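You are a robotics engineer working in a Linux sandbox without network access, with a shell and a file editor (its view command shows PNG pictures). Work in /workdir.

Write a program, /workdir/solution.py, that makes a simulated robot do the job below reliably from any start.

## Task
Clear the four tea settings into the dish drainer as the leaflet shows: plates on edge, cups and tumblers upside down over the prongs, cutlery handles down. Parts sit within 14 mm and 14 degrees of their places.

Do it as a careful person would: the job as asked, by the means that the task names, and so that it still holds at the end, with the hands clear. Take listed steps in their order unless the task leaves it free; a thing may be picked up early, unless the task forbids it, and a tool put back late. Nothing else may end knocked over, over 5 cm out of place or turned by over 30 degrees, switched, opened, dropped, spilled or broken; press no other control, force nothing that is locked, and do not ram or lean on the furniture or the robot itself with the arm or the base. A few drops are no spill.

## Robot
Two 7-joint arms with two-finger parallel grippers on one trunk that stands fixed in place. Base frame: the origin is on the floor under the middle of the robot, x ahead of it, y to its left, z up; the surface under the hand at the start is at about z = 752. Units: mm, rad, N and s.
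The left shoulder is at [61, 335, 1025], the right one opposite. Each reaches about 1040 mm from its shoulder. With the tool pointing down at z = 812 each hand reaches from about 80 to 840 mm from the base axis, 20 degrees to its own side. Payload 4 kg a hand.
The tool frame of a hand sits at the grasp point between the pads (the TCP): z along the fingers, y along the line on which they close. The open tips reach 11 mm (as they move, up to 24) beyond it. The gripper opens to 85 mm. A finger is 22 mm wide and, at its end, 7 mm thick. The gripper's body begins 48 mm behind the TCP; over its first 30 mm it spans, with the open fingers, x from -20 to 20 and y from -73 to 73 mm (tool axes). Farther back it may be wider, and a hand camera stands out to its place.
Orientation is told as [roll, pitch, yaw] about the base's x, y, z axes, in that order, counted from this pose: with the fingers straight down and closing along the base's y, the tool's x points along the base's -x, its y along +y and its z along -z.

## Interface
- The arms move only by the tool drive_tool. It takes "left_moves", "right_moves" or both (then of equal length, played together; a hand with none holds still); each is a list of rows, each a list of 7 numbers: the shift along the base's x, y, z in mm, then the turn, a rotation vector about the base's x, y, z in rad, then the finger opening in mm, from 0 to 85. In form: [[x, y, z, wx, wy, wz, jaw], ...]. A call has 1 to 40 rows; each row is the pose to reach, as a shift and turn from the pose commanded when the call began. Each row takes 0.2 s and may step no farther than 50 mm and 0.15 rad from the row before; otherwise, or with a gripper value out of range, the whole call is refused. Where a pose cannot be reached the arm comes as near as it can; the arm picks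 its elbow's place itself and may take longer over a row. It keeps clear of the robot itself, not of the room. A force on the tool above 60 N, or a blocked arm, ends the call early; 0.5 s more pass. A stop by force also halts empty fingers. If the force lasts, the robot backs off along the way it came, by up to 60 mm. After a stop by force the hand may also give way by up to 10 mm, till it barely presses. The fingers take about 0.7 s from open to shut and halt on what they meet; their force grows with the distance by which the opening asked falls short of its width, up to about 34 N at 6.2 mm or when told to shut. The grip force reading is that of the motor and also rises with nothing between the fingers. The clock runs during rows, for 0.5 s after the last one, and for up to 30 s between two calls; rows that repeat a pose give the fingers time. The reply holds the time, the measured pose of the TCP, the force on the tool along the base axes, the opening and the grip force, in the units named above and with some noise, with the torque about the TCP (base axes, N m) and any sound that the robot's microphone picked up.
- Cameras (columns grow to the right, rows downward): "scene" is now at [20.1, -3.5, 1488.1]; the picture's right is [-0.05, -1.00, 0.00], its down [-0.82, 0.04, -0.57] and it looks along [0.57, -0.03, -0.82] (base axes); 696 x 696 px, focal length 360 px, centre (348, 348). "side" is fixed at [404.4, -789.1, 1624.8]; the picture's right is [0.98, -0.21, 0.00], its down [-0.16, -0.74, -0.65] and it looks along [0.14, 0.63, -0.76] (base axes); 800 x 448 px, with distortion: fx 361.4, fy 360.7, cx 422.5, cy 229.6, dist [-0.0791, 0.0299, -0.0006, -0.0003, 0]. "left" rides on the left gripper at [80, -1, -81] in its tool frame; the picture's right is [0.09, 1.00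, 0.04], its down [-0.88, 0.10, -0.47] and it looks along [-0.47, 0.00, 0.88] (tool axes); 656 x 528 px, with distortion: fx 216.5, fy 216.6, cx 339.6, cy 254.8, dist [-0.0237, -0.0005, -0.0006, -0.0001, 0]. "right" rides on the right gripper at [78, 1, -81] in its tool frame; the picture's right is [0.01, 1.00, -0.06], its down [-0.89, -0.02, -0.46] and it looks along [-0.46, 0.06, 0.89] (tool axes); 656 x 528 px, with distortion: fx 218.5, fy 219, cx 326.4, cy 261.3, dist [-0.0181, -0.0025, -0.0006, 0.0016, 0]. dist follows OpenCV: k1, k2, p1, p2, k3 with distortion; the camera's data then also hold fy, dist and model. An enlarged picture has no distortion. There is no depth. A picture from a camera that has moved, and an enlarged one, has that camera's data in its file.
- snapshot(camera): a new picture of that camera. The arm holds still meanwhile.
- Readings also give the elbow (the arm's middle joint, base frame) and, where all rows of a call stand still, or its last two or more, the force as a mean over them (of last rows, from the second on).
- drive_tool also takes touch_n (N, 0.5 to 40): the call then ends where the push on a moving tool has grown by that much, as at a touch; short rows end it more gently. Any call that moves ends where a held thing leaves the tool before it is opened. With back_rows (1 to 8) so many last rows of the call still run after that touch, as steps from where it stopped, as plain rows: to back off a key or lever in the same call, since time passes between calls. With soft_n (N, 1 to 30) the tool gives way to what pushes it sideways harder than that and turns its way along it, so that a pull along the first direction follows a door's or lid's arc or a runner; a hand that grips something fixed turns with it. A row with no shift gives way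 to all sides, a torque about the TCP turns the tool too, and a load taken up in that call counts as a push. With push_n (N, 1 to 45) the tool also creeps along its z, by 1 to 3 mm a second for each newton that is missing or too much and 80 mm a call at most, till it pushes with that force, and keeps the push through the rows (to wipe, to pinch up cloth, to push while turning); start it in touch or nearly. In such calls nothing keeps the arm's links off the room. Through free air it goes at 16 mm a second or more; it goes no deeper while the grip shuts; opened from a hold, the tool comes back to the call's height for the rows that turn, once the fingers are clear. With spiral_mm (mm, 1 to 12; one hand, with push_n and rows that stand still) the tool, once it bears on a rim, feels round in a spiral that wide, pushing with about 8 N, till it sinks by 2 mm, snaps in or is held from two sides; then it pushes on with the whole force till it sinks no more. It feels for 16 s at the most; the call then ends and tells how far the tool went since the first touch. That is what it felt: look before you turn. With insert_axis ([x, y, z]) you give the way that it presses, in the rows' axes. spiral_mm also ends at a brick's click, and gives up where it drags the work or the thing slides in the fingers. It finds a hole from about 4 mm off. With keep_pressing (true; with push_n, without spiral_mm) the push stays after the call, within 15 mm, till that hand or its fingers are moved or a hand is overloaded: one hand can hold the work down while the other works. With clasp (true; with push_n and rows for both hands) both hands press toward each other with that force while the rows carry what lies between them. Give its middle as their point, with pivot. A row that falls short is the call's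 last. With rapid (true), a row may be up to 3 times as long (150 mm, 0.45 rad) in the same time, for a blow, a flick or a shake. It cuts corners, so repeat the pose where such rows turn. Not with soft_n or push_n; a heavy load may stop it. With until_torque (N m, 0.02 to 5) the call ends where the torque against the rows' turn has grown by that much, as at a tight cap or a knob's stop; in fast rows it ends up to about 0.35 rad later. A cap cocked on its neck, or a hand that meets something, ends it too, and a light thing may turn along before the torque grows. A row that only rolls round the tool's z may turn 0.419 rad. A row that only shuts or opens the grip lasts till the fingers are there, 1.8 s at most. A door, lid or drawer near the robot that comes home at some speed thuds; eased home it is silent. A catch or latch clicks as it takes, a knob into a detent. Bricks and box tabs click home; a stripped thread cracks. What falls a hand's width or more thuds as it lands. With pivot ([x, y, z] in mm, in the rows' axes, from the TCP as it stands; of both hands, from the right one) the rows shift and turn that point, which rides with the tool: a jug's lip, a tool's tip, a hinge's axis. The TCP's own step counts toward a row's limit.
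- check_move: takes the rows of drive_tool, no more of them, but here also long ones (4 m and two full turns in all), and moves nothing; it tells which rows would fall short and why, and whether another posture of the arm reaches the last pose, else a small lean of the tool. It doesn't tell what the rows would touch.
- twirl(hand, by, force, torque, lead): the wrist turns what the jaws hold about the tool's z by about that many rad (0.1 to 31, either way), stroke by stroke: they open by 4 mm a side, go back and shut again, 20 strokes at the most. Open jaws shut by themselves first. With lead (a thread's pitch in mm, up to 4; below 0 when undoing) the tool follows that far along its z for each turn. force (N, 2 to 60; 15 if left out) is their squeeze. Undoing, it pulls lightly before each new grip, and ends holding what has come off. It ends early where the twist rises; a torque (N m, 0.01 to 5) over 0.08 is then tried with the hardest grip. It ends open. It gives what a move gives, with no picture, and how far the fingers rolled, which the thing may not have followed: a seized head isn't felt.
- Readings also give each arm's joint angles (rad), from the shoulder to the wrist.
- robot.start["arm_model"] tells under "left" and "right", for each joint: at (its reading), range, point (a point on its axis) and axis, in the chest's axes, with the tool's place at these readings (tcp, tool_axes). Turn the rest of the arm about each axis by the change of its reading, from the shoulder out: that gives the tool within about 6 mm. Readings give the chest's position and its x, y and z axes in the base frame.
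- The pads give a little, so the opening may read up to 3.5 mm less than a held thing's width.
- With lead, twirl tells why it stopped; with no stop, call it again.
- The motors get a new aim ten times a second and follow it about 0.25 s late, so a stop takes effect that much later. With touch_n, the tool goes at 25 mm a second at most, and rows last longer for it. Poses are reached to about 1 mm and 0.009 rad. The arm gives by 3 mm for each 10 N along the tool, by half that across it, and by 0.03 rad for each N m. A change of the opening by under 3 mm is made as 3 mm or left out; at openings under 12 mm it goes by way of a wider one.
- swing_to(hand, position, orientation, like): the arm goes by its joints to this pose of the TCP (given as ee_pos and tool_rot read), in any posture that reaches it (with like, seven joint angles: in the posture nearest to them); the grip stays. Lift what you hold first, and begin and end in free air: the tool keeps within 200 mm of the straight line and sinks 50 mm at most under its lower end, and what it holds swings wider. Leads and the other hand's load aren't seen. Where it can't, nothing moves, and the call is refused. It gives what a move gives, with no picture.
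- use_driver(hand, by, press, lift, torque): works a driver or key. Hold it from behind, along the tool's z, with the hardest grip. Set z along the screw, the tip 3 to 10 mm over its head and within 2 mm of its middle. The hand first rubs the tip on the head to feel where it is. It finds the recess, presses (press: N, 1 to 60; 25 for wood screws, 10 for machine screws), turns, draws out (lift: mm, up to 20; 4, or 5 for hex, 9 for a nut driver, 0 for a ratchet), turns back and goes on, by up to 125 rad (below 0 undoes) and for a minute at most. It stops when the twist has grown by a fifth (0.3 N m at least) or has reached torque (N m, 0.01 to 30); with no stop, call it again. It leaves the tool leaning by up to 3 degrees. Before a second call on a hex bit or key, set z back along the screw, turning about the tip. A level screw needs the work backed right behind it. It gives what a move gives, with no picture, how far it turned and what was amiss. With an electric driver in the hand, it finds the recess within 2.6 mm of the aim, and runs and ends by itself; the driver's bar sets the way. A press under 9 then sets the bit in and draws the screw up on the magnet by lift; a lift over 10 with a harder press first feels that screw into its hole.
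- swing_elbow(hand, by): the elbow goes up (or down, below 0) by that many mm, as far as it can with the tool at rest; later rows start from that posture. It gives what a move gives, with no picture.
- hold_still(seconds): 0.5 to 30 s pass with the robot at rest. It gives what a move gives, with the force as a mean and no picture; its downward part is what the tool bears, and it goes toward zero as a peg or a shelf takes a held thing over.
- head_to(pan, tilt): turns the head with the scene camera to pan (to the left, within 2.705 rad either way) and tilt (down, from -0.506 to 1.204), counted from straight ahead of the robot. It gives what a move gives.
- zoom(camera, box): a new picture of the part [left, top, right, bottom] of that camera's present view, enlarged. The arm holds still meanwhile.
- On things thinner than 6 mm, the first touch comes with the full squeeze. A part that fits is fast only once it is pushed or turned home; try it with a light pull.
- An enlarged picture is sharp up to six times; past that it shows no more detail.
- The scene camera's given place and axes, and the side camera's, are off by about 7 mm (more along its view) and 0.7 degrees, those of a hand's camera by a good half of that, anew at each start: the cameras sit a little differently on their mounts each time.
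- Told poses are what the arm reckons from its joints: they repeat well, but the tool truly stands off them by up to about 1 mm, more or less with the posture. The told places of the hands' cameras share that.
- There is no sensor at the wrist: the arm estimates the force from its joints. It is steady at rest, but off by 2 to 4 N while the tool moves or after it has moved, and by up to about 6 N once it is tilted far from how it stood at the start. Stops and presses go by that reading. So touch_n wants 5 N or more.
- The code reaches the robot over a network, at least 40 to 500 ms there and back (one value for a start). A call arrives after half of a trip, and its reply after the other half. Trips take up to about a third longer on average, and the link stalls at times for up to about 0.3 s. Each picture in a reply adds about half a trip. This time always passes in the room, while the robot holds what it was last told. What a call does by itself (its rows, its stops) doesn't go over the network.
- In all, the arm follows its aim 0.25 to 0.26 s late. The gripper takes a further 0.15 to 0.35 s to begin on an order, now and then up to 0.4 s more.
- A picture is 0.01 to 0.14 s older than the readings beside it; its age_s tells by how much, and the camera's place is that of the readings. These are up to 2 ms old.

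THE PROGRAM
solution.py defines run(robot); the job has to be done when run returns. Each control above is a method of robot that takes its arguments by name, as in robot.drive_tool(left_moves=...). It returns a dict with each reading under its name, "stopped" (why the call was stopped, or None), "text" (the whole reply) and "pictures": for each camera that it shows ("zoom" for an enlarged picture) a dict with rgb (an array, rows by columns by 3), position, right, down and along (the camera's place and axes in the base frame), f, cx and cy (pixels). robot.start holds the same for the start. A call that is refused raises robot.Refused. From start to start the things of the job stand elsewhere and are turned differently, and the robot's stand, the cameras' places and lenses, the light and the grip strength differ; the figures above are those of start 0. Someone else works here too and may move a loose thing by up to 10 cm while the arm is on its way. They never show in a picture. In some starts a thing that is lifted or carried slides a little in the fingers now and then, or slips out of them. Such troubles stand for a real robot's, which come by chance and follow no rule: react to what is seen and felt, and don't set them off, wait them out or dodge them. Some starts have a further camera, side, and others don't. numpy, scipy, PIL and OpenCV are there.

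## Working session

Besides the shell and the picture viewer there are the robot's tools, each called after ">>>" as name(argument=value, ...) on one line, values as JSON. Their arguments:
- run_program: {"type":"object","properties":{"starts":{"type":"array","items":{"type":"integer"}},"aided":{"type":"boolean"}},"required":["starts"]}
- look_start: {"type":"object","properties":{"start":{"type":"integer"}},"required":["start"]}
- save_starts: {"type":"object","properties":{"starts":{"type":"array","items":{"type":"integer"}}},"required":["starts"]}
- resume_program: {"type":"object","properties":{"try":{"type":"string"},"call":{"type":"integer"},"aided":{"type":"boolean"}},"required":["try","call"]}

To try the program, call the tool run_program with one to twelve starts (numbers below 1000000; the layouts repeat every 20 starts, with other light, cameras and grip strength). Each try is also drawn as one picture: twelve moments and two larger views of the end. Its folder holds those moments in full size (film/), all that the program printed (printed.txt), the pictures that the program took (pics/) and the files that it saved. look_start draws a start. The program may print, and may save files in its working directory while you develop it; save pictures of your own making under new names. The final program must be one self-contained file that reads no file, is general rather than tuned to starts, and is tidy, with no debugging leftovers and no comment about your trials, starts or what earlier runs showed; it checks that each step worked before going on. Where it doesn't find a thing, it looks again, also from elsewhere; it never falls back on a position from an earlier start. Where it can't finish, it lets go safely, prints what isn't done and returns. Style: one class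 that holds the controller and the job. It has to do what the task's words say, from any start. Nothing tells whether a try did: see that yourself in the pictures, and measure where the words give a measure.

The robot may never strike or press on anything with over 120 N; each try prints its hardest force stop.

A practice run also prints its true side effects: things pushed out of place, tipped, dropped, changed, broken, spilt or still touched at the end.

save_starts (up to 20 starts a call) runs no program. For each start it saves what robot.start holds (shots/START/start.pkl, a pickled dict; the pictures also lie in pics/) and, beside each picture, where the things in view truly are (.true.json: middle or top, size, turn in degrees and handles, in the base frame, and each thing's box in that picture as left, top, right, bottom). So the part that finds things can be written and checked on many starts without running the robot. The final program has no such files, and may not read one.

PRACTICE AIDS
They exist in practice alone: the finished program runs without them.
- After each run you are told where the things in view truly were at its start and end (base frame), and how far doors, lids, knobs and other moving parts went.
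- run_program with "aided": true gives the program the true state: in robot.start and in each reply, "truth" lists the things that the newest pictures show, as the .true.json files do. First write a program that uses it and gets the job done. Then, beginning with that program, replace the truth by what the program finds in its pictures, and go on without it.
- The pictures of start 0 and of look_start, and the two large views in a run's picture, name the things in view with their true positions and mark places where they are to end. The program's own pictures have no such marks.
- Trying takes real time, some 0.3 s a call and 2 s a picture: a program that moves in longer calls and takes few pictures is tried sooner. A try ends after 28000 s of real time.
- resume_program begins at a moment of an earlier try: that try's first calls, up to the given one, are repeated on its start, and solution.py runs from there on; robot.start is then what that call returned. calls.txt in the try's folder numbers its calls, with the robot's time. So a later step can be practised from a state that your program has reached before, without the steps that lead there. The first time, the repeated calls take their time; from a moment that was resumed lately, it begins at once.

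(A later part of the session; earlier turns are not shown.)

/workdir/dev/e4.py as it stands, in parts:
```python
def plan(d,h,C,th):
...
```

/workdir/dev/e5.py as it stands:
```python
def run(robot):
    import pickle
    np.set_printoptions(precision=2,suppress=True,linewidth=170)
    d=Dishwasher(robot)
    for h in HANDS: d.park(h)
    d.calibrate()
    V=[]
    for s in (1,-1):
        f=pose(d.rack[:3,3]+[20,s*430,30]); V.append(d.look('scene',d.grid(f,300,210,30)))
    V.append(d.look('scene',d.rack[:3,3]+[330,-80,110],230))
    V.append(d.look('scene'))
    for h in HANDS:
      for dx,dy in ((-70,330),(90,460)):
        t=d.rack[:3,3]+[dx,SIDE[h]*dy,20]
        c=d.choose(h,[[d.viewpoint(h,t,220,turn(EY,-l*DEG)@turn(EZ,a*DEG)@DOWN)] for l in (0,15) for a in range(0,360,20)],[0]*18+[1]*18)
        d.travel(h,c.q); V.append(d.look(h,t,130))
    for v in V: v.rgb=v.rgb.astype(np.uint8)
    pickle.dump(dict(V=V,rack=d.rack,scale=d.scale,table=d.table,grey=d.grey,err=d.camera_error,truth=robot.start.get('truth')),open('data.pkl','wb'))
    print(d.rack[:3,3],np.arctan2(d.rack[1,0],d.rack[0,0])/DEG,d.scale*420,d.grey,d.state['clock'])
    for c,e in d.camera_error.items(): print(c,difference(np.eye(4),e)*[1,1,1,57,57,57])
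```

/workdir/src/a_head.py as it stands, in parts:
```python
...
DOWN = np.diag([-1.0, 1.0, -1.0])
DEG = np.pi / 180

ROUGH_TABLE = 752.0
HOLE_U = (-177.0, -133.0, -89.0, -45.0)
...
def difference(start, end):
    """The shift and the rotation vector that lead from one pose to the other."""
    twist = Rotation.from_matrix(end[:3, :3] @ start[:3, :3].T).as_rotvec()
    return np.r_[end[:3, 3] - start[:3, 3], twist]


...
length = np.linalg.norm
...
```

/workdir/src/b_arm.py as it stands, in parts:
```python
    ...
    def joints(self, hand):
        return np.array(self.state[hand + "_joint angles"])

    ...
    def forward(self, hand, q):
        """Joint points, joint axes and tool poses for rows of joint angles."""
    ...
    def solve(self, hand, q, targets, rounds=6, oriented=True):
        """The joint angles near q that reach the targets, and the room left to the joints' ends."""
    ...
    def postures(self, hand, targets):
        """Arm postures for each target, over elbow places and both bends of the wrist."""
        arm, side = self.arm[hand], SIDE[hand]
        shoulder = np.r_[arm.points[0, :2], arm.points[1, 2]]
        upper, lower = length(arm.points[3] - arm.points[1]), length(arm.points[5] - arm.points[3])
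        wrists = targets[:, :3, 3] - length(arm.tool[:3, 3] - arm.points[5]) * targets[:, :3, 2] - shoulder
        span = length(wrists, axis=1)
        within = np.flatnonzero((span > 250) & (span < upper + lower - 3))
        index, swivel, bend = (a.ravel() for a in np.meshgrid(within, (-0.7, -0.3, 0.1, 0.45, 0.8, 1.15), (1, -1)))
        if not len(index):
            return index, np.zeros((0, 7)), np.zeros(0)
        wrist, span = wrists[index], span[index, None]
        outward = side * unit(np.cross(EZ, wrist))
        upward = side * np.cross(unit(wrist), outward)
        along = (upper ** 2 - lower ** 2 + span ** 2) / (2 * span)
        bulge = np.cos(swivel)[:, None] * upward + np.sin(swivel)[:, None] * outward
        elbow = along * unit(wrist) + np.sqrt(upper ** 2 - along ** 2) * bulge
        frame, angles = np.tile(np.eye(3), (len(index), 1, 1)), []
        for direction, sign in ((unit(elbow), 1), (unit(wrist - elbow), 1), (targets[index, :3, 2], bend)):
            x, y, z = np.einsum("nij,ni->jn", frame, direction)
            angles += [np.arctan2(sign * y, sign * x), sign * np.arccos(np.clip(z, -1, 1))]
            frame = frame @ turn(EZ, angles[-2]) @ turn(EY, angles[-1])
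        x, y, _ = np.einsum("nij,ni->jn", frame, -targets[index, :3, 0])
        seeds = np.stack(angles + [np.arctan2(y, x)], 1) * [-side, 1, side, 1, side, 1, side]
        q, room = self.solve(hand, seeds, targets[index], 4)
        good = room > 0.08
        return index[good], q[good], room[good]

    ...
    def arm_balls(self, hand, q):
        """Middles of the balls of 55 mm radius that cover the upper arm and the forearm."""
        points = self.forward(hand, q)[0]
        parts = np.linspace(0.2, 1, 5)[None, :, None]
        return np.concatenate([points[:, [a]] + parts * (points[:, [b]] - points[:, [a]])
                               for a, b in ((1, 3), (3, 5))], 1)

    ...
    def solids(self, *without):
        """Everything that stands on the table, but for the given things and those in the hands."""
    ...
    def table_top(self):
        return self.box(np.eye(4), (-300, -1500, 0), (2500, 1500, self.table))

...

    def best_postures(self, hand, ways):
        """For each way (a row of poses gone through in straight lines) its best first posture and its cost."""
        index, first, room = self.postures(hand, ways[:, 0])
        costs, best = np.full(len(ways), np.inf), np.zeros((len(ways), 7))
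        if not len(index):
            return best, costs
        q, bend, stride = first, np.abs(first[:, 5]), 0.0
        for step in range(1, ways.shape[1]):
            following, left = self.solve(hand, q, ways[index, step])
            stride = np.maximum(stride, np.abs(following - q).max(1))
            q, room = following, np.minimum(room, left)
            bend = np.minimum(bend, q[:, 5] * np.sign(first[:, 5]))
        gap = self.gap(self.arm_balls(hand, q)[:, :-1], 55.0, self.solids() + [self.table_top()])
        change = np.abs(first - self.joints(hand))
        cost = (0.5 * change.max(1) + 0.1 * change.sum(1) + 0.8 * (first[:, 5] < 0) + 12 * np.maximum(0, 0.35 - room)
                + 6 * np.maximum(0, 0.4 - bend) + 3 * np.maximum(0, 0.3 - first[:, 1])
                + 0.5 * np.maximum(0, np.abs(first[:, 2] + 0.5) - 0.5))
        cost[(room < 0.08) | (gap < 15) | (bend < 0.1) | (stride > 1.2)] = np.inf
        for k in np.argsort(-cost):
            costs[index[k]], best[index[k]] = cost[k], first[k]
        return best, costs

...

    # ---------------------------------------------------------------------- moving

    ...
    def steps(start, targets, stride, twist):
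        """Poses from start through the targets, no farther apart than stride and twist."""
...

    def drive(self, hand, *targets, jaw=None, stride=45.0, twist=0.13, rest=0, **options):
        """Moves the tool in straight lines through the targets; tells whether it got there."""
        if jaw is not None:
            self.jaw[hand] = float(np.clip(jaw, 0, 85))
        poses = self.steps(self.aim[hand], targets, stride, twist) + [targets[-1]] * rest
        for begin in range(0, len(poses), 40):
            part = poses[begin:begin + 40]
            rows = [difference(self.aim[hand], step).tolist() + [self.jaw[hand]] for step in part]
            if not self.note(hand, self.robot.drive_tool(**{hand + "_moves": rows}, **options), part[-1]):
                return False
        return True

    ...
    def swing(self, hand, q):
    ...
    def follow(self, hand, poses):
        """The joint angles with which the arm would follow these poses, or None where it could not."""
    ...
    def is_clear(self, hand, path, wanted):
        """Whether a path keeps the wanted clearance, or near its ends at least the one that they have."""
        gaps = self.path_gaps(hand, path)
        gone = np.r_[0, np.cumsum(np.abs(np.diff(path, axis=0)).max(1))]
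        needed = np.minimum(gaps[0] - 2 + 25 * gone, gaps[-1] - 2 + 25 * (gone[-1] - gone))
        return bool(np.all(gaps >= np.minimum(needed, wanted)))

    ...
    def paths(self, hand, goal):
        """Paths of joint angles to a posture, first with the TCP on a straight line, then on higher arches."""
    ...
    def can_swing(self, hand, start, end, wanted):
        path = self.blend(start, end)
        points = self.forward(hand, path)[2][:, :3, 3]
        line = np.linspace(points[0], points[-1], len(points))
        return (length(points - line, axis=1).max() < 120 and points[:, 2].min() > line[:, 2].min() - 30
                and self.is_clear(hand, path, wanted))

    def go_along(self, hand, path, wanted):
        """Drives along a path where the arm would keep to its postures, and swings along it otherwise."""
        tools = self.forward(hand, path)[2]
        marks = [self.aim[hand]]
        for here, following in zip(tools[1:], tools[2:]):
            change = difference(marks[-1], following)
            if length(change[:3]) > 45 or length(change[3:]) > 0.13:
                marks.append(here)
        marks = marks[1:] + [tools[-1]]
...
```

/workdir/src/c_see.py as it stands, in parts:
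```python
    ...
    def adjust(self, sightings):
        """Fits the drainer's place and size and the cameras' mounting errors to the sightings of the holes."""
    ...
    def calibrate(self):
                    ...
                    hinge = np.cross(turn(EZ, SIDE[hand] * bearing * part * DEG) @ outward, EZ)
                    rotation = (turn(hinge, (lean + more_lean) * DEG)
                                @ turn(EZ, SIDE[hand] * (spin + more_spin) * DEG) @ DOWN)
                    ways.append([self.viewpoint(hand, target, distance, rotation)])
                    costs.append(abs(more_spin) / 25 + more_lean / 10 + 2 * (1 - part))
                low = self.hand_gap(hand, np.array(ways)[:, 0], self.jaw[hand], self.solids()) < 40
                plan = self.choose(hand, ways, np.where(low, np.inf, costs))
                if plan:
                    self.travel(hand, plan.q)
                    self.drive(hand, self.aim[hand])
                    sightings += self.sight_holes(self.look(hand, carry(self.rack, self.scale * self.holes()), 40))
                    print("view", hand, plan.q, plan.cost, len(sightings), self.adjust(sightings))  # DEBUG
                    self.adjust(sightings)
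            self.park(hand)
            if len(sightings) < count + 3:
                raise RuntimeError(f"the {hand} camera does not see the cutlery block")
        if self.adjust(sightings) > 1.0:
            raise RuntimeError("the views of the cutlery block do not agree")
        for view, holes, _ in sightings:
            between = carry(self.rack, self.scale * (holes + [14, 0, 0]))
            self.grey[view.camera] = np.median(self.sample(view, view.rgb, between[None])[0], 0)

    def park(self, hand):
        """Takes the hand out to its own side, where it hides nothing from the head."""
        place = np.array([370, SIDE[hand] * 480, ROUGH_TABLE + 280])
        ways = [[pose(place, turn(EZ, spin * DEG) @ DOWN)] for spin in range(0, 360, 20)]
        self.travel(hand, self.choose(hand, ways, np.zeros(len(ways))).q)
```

View /workdir/dev/m.png

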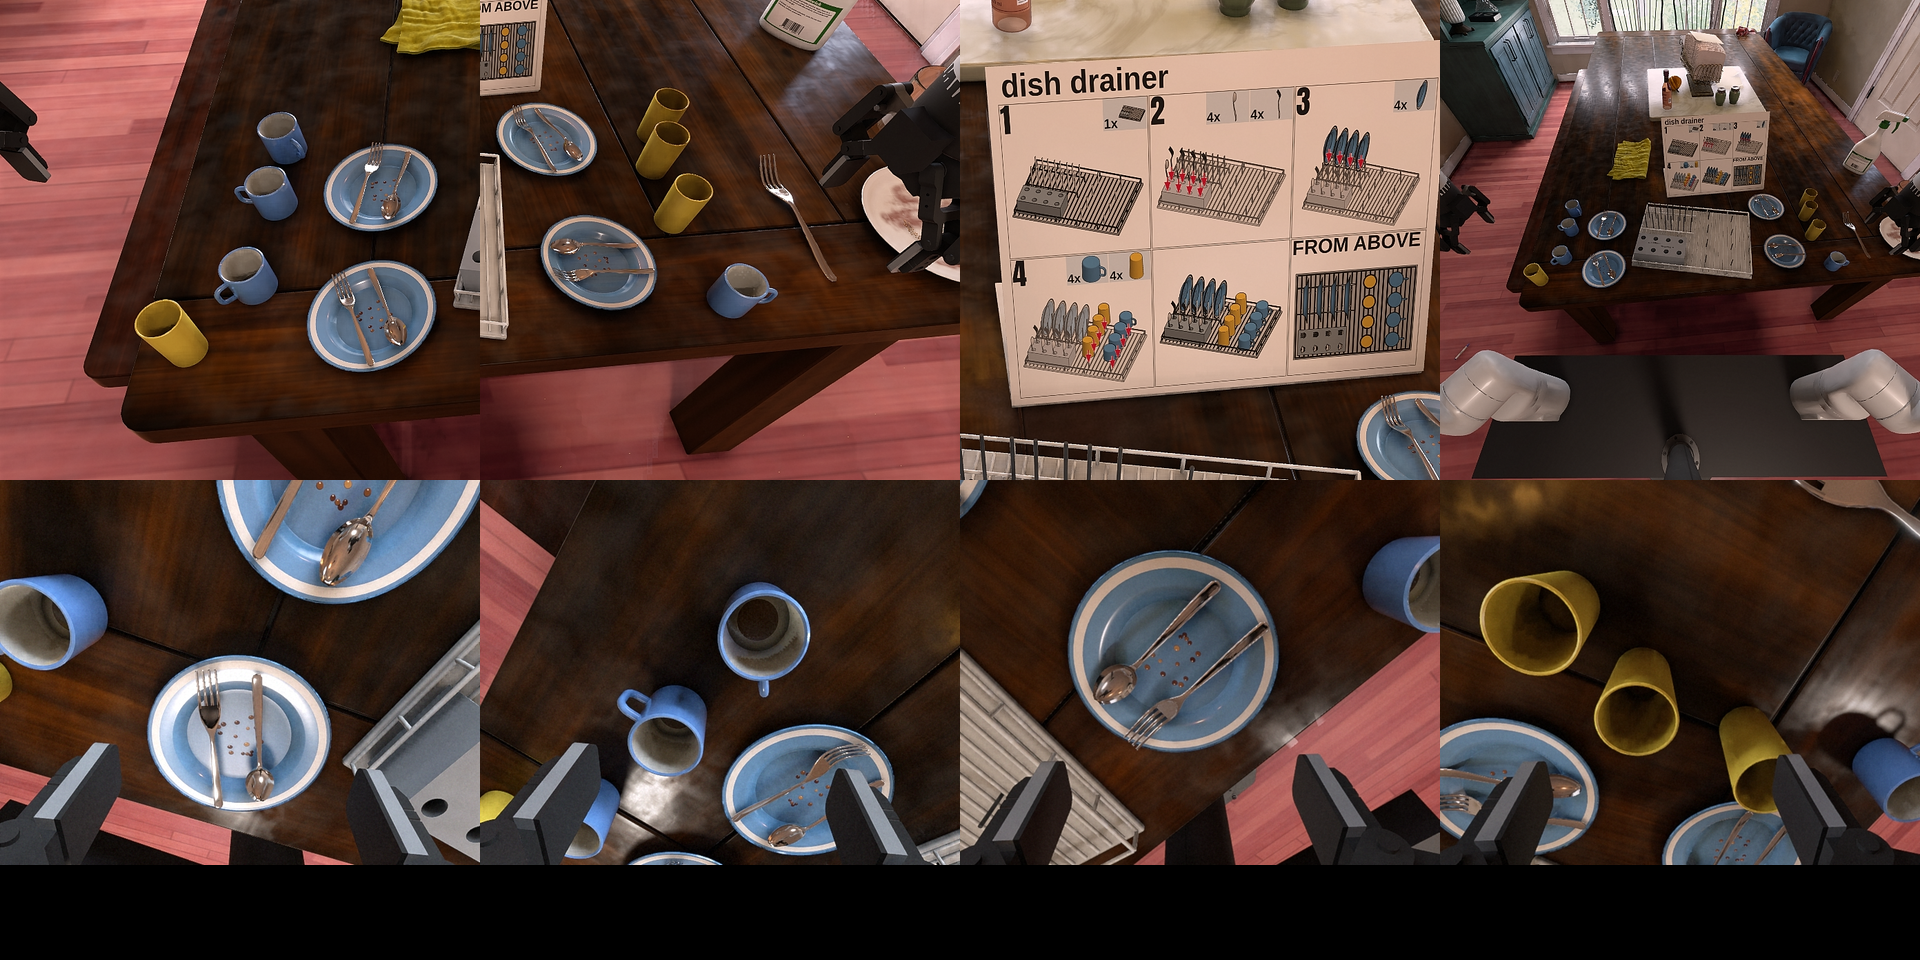

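```bash
cd /workdir && python3 - <<'EOF'
import re
s=open('src/b_arm.py').read()
old=s[s.index("    def best_postures"):s.index("    # ---------------------------------------------------------------------- moving")]
new='''    def strain(self, hand, first, ways):
        """How awkward it is to go each way (a row of poses) from each first posture."""
        q, room, bend, stride = first, np.inf, np.inf, 0.0
        for step in range(ways.shape[1]):
            following, left = self.solve(hand, q, ways[:, step], 6 if step else 1)
            stride = np.maximum(stride, np.abs(following - q).max(1))
            q, room = following, np.minimum(room, left)
            bend = np.minimum(bend, q[:, 5] * np.sign(first[:, 5]))
        gap = self.gap(self.arm_balls(hand, q)[:, :-1], 55.0, self.solids() + [self.table_top()])
        strain = (0.8 * (first[:, 5] < 0) + 12 * np.maximum(0, 0.35 - room) + 6 * np.maximum(0, 0.4 - bend)
                  + 3 * np.maximum(0, 0.3 - first[:, 1]) + 0.5 * np.maximum(0, np.abs(first[:, 2] + 0.5) - 0.5))
        return np.where((room < 0.08) | (gap < 15) | (bend < 0.1) | (stride > 1.2), np.inf, strain)

    def best_postures(self, hand, ways):
        """For each way its best first posture and the cost of taking that up."""
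        index, first = self.postures(hand, ways[:, 0])
        costs, best = np.full(len(ways), np.inf), np.zeros((len(ways), 7))
        if len(index):
            change = np.abs(first - self.joints(hand))
            cost = 0.5 * change.max(1) + 0.1 * change.sum(1) + self.strain(hand, first, ways[index])
            for k in np.argsort(-cost):
                costs[index[k]], best[index[k]] = cost[k], first[k]
        return best, costs

    def choose(self, hand, ways, costs=0.0, batch=80):
        """A plan for the cheapest of the ways that the arm can go, or None."""
        ways, costs = np.asarray(ways), costs + np.zeros(len(ways))
        order = [k for k in np.argsort(costs, kind="stable") if np.isfinite(costs[k])]
        found = None
        for begin in range(0, len(order), batch):
            part = order[begin:begin + batch]
            if found and found.cost < costs[part[0]] + 0.5:
                break
            q, extra = self.best_postures(hand, ways[part])
            total = extra + costs[part]
            k = int(np.argmin(total))
            if total[k] < (found.cost if found else np.inf):
                found = Record(hand=hand, index=part[k], way=ways[part[k]], q=q[k], cost=total[k])
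        return found

'''
s=s.replace(old,new)
s=s.replace("            return index, np.zeros((0, 7)), np.zeros(0)","            return index, np.zeros((0, 7))").replace("        return index[good], q[good], room[good]","        return index[good], q[good]")
old=s[s.index("    def go_along"):]
new='''    def driven_way(self, plan, path, wanted):
        """Poses along a path by which the arm can be driven into a posture fit for the plan, or None."""
        hand = plan.hand
        tools = self.forward(hand, path)[2]
        marks = [self.aim[hand]]
        for here, following in zip(tools[1:], tools[2:]):
            change = difference(marks[-1], following)
            if length(change[:3]) > STRIDE or length(change[3:]) > TWIST:
                marks.append(here)
        marks = marks[1:] + [plan.way[0]]
        driven = self.follow(hand, self.steps(self.aim[hand], marks, STRIDE, TWIST))
        if driven is None or np.abs(driven[:, 5]).min() < 0.25 or np.abs(driven[-1] - plan.q).max() > 0.9:
            return None
        reached, planned = self.strain(hand, np.array([driven[-1], plan.q]), np.array([plan.way] * 2))
        return marks if reached < planned + 0.4 and self.is_clear(hand, driven, wanted) else None

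    def swing_along(self, hand, path, wanted):
        at, last = 0, len(path) - 1
        farthest = last
        while at < last:
            ahead = range(farthest, at, -3)
            to = next((k for k in ahead if self.can_swing(hand, path[at], path[k], wanted - 5)), ahead[-1])
            try:
                if not self.swing(hand, path[to]):
                    return False
                at, farthest = to, last
            except self.robot.Refused:
                print("   refused", hand, path[at], path[to])  # DEBUG
                if to - at < 2:
                    return False
                farthest = (at + to) // 2
        return True

    def travel(self, plan):
        """Takes the arm through free air to the beginning of a planned way."""
        hand = plan.hand
        for wanted in (30, 30, 15, 8):
            path = next((p for p in self.paths(hand, plan.q) if self.is_clear(hand, p, wanted)), None)
            if path is not None:
                marks = self.driven_way(plan, path, wanted)
                if self.drive(hand, *marks) if marks else self.swing_along(hand, path, wanted):
                    return
        raise RuntimeError(f"the {hand} arm finds no free way")
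'''
s=s.replace(old,new).replace("stride=45.0, twist=0.13","stride=STRIDE, twist=TWIST")
open('src/b_arm.py','w').write(s)
s=open('src/a_head.py').read()
s=s.replace("DEG = np.pi / 180\n","DEG = np.pi / 180\nSTRIDE, TWIST = 45.0, 0.13\n")
open('src/a_head.py','w').write(s)
s=open('src/c_see.py').read()
s=s.replace("self.travel(hand, plan.q)","self.travel(plan)").replace("self.travel(hand, self.choose(hand, ways, np.zeros(len(ways))).q)","self.travel(self.choose(hand, ways))")
s=s.replace("                    self.drive(hand, self.aim[hand])\n","                    self.drive(hand, self.aim[hand], rest=2)\n")
s=s.replace("        if self.adjust(sightings) > 1.0:","        self.sightings = sightings  # DEBUG\n        if self.adjust(sightings) > 1.0:")
open('src/c_see.py','w').write(s)
s=open('dev/e5.py').read()
s=s.replace("d.travel(h,c.q)","d.travel(c); d.drive(h,d.aim[h])").replace("dict(V=V,","dict(S=d.sightings,V=V,").replace("    for v in V: v.rgb","    for v in V+[s[0] for s in d.sightings]: v.rgb")
open('dev/e5.py','w').write(s)
EOF
sed -i '/print("view", hand/d' src/c_see.py
cat src/a_head.py src/b_arm.py src/c_see.py dev/e5.py > solution.py; python3 -c "import solution"
```

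```text
(no output)
```

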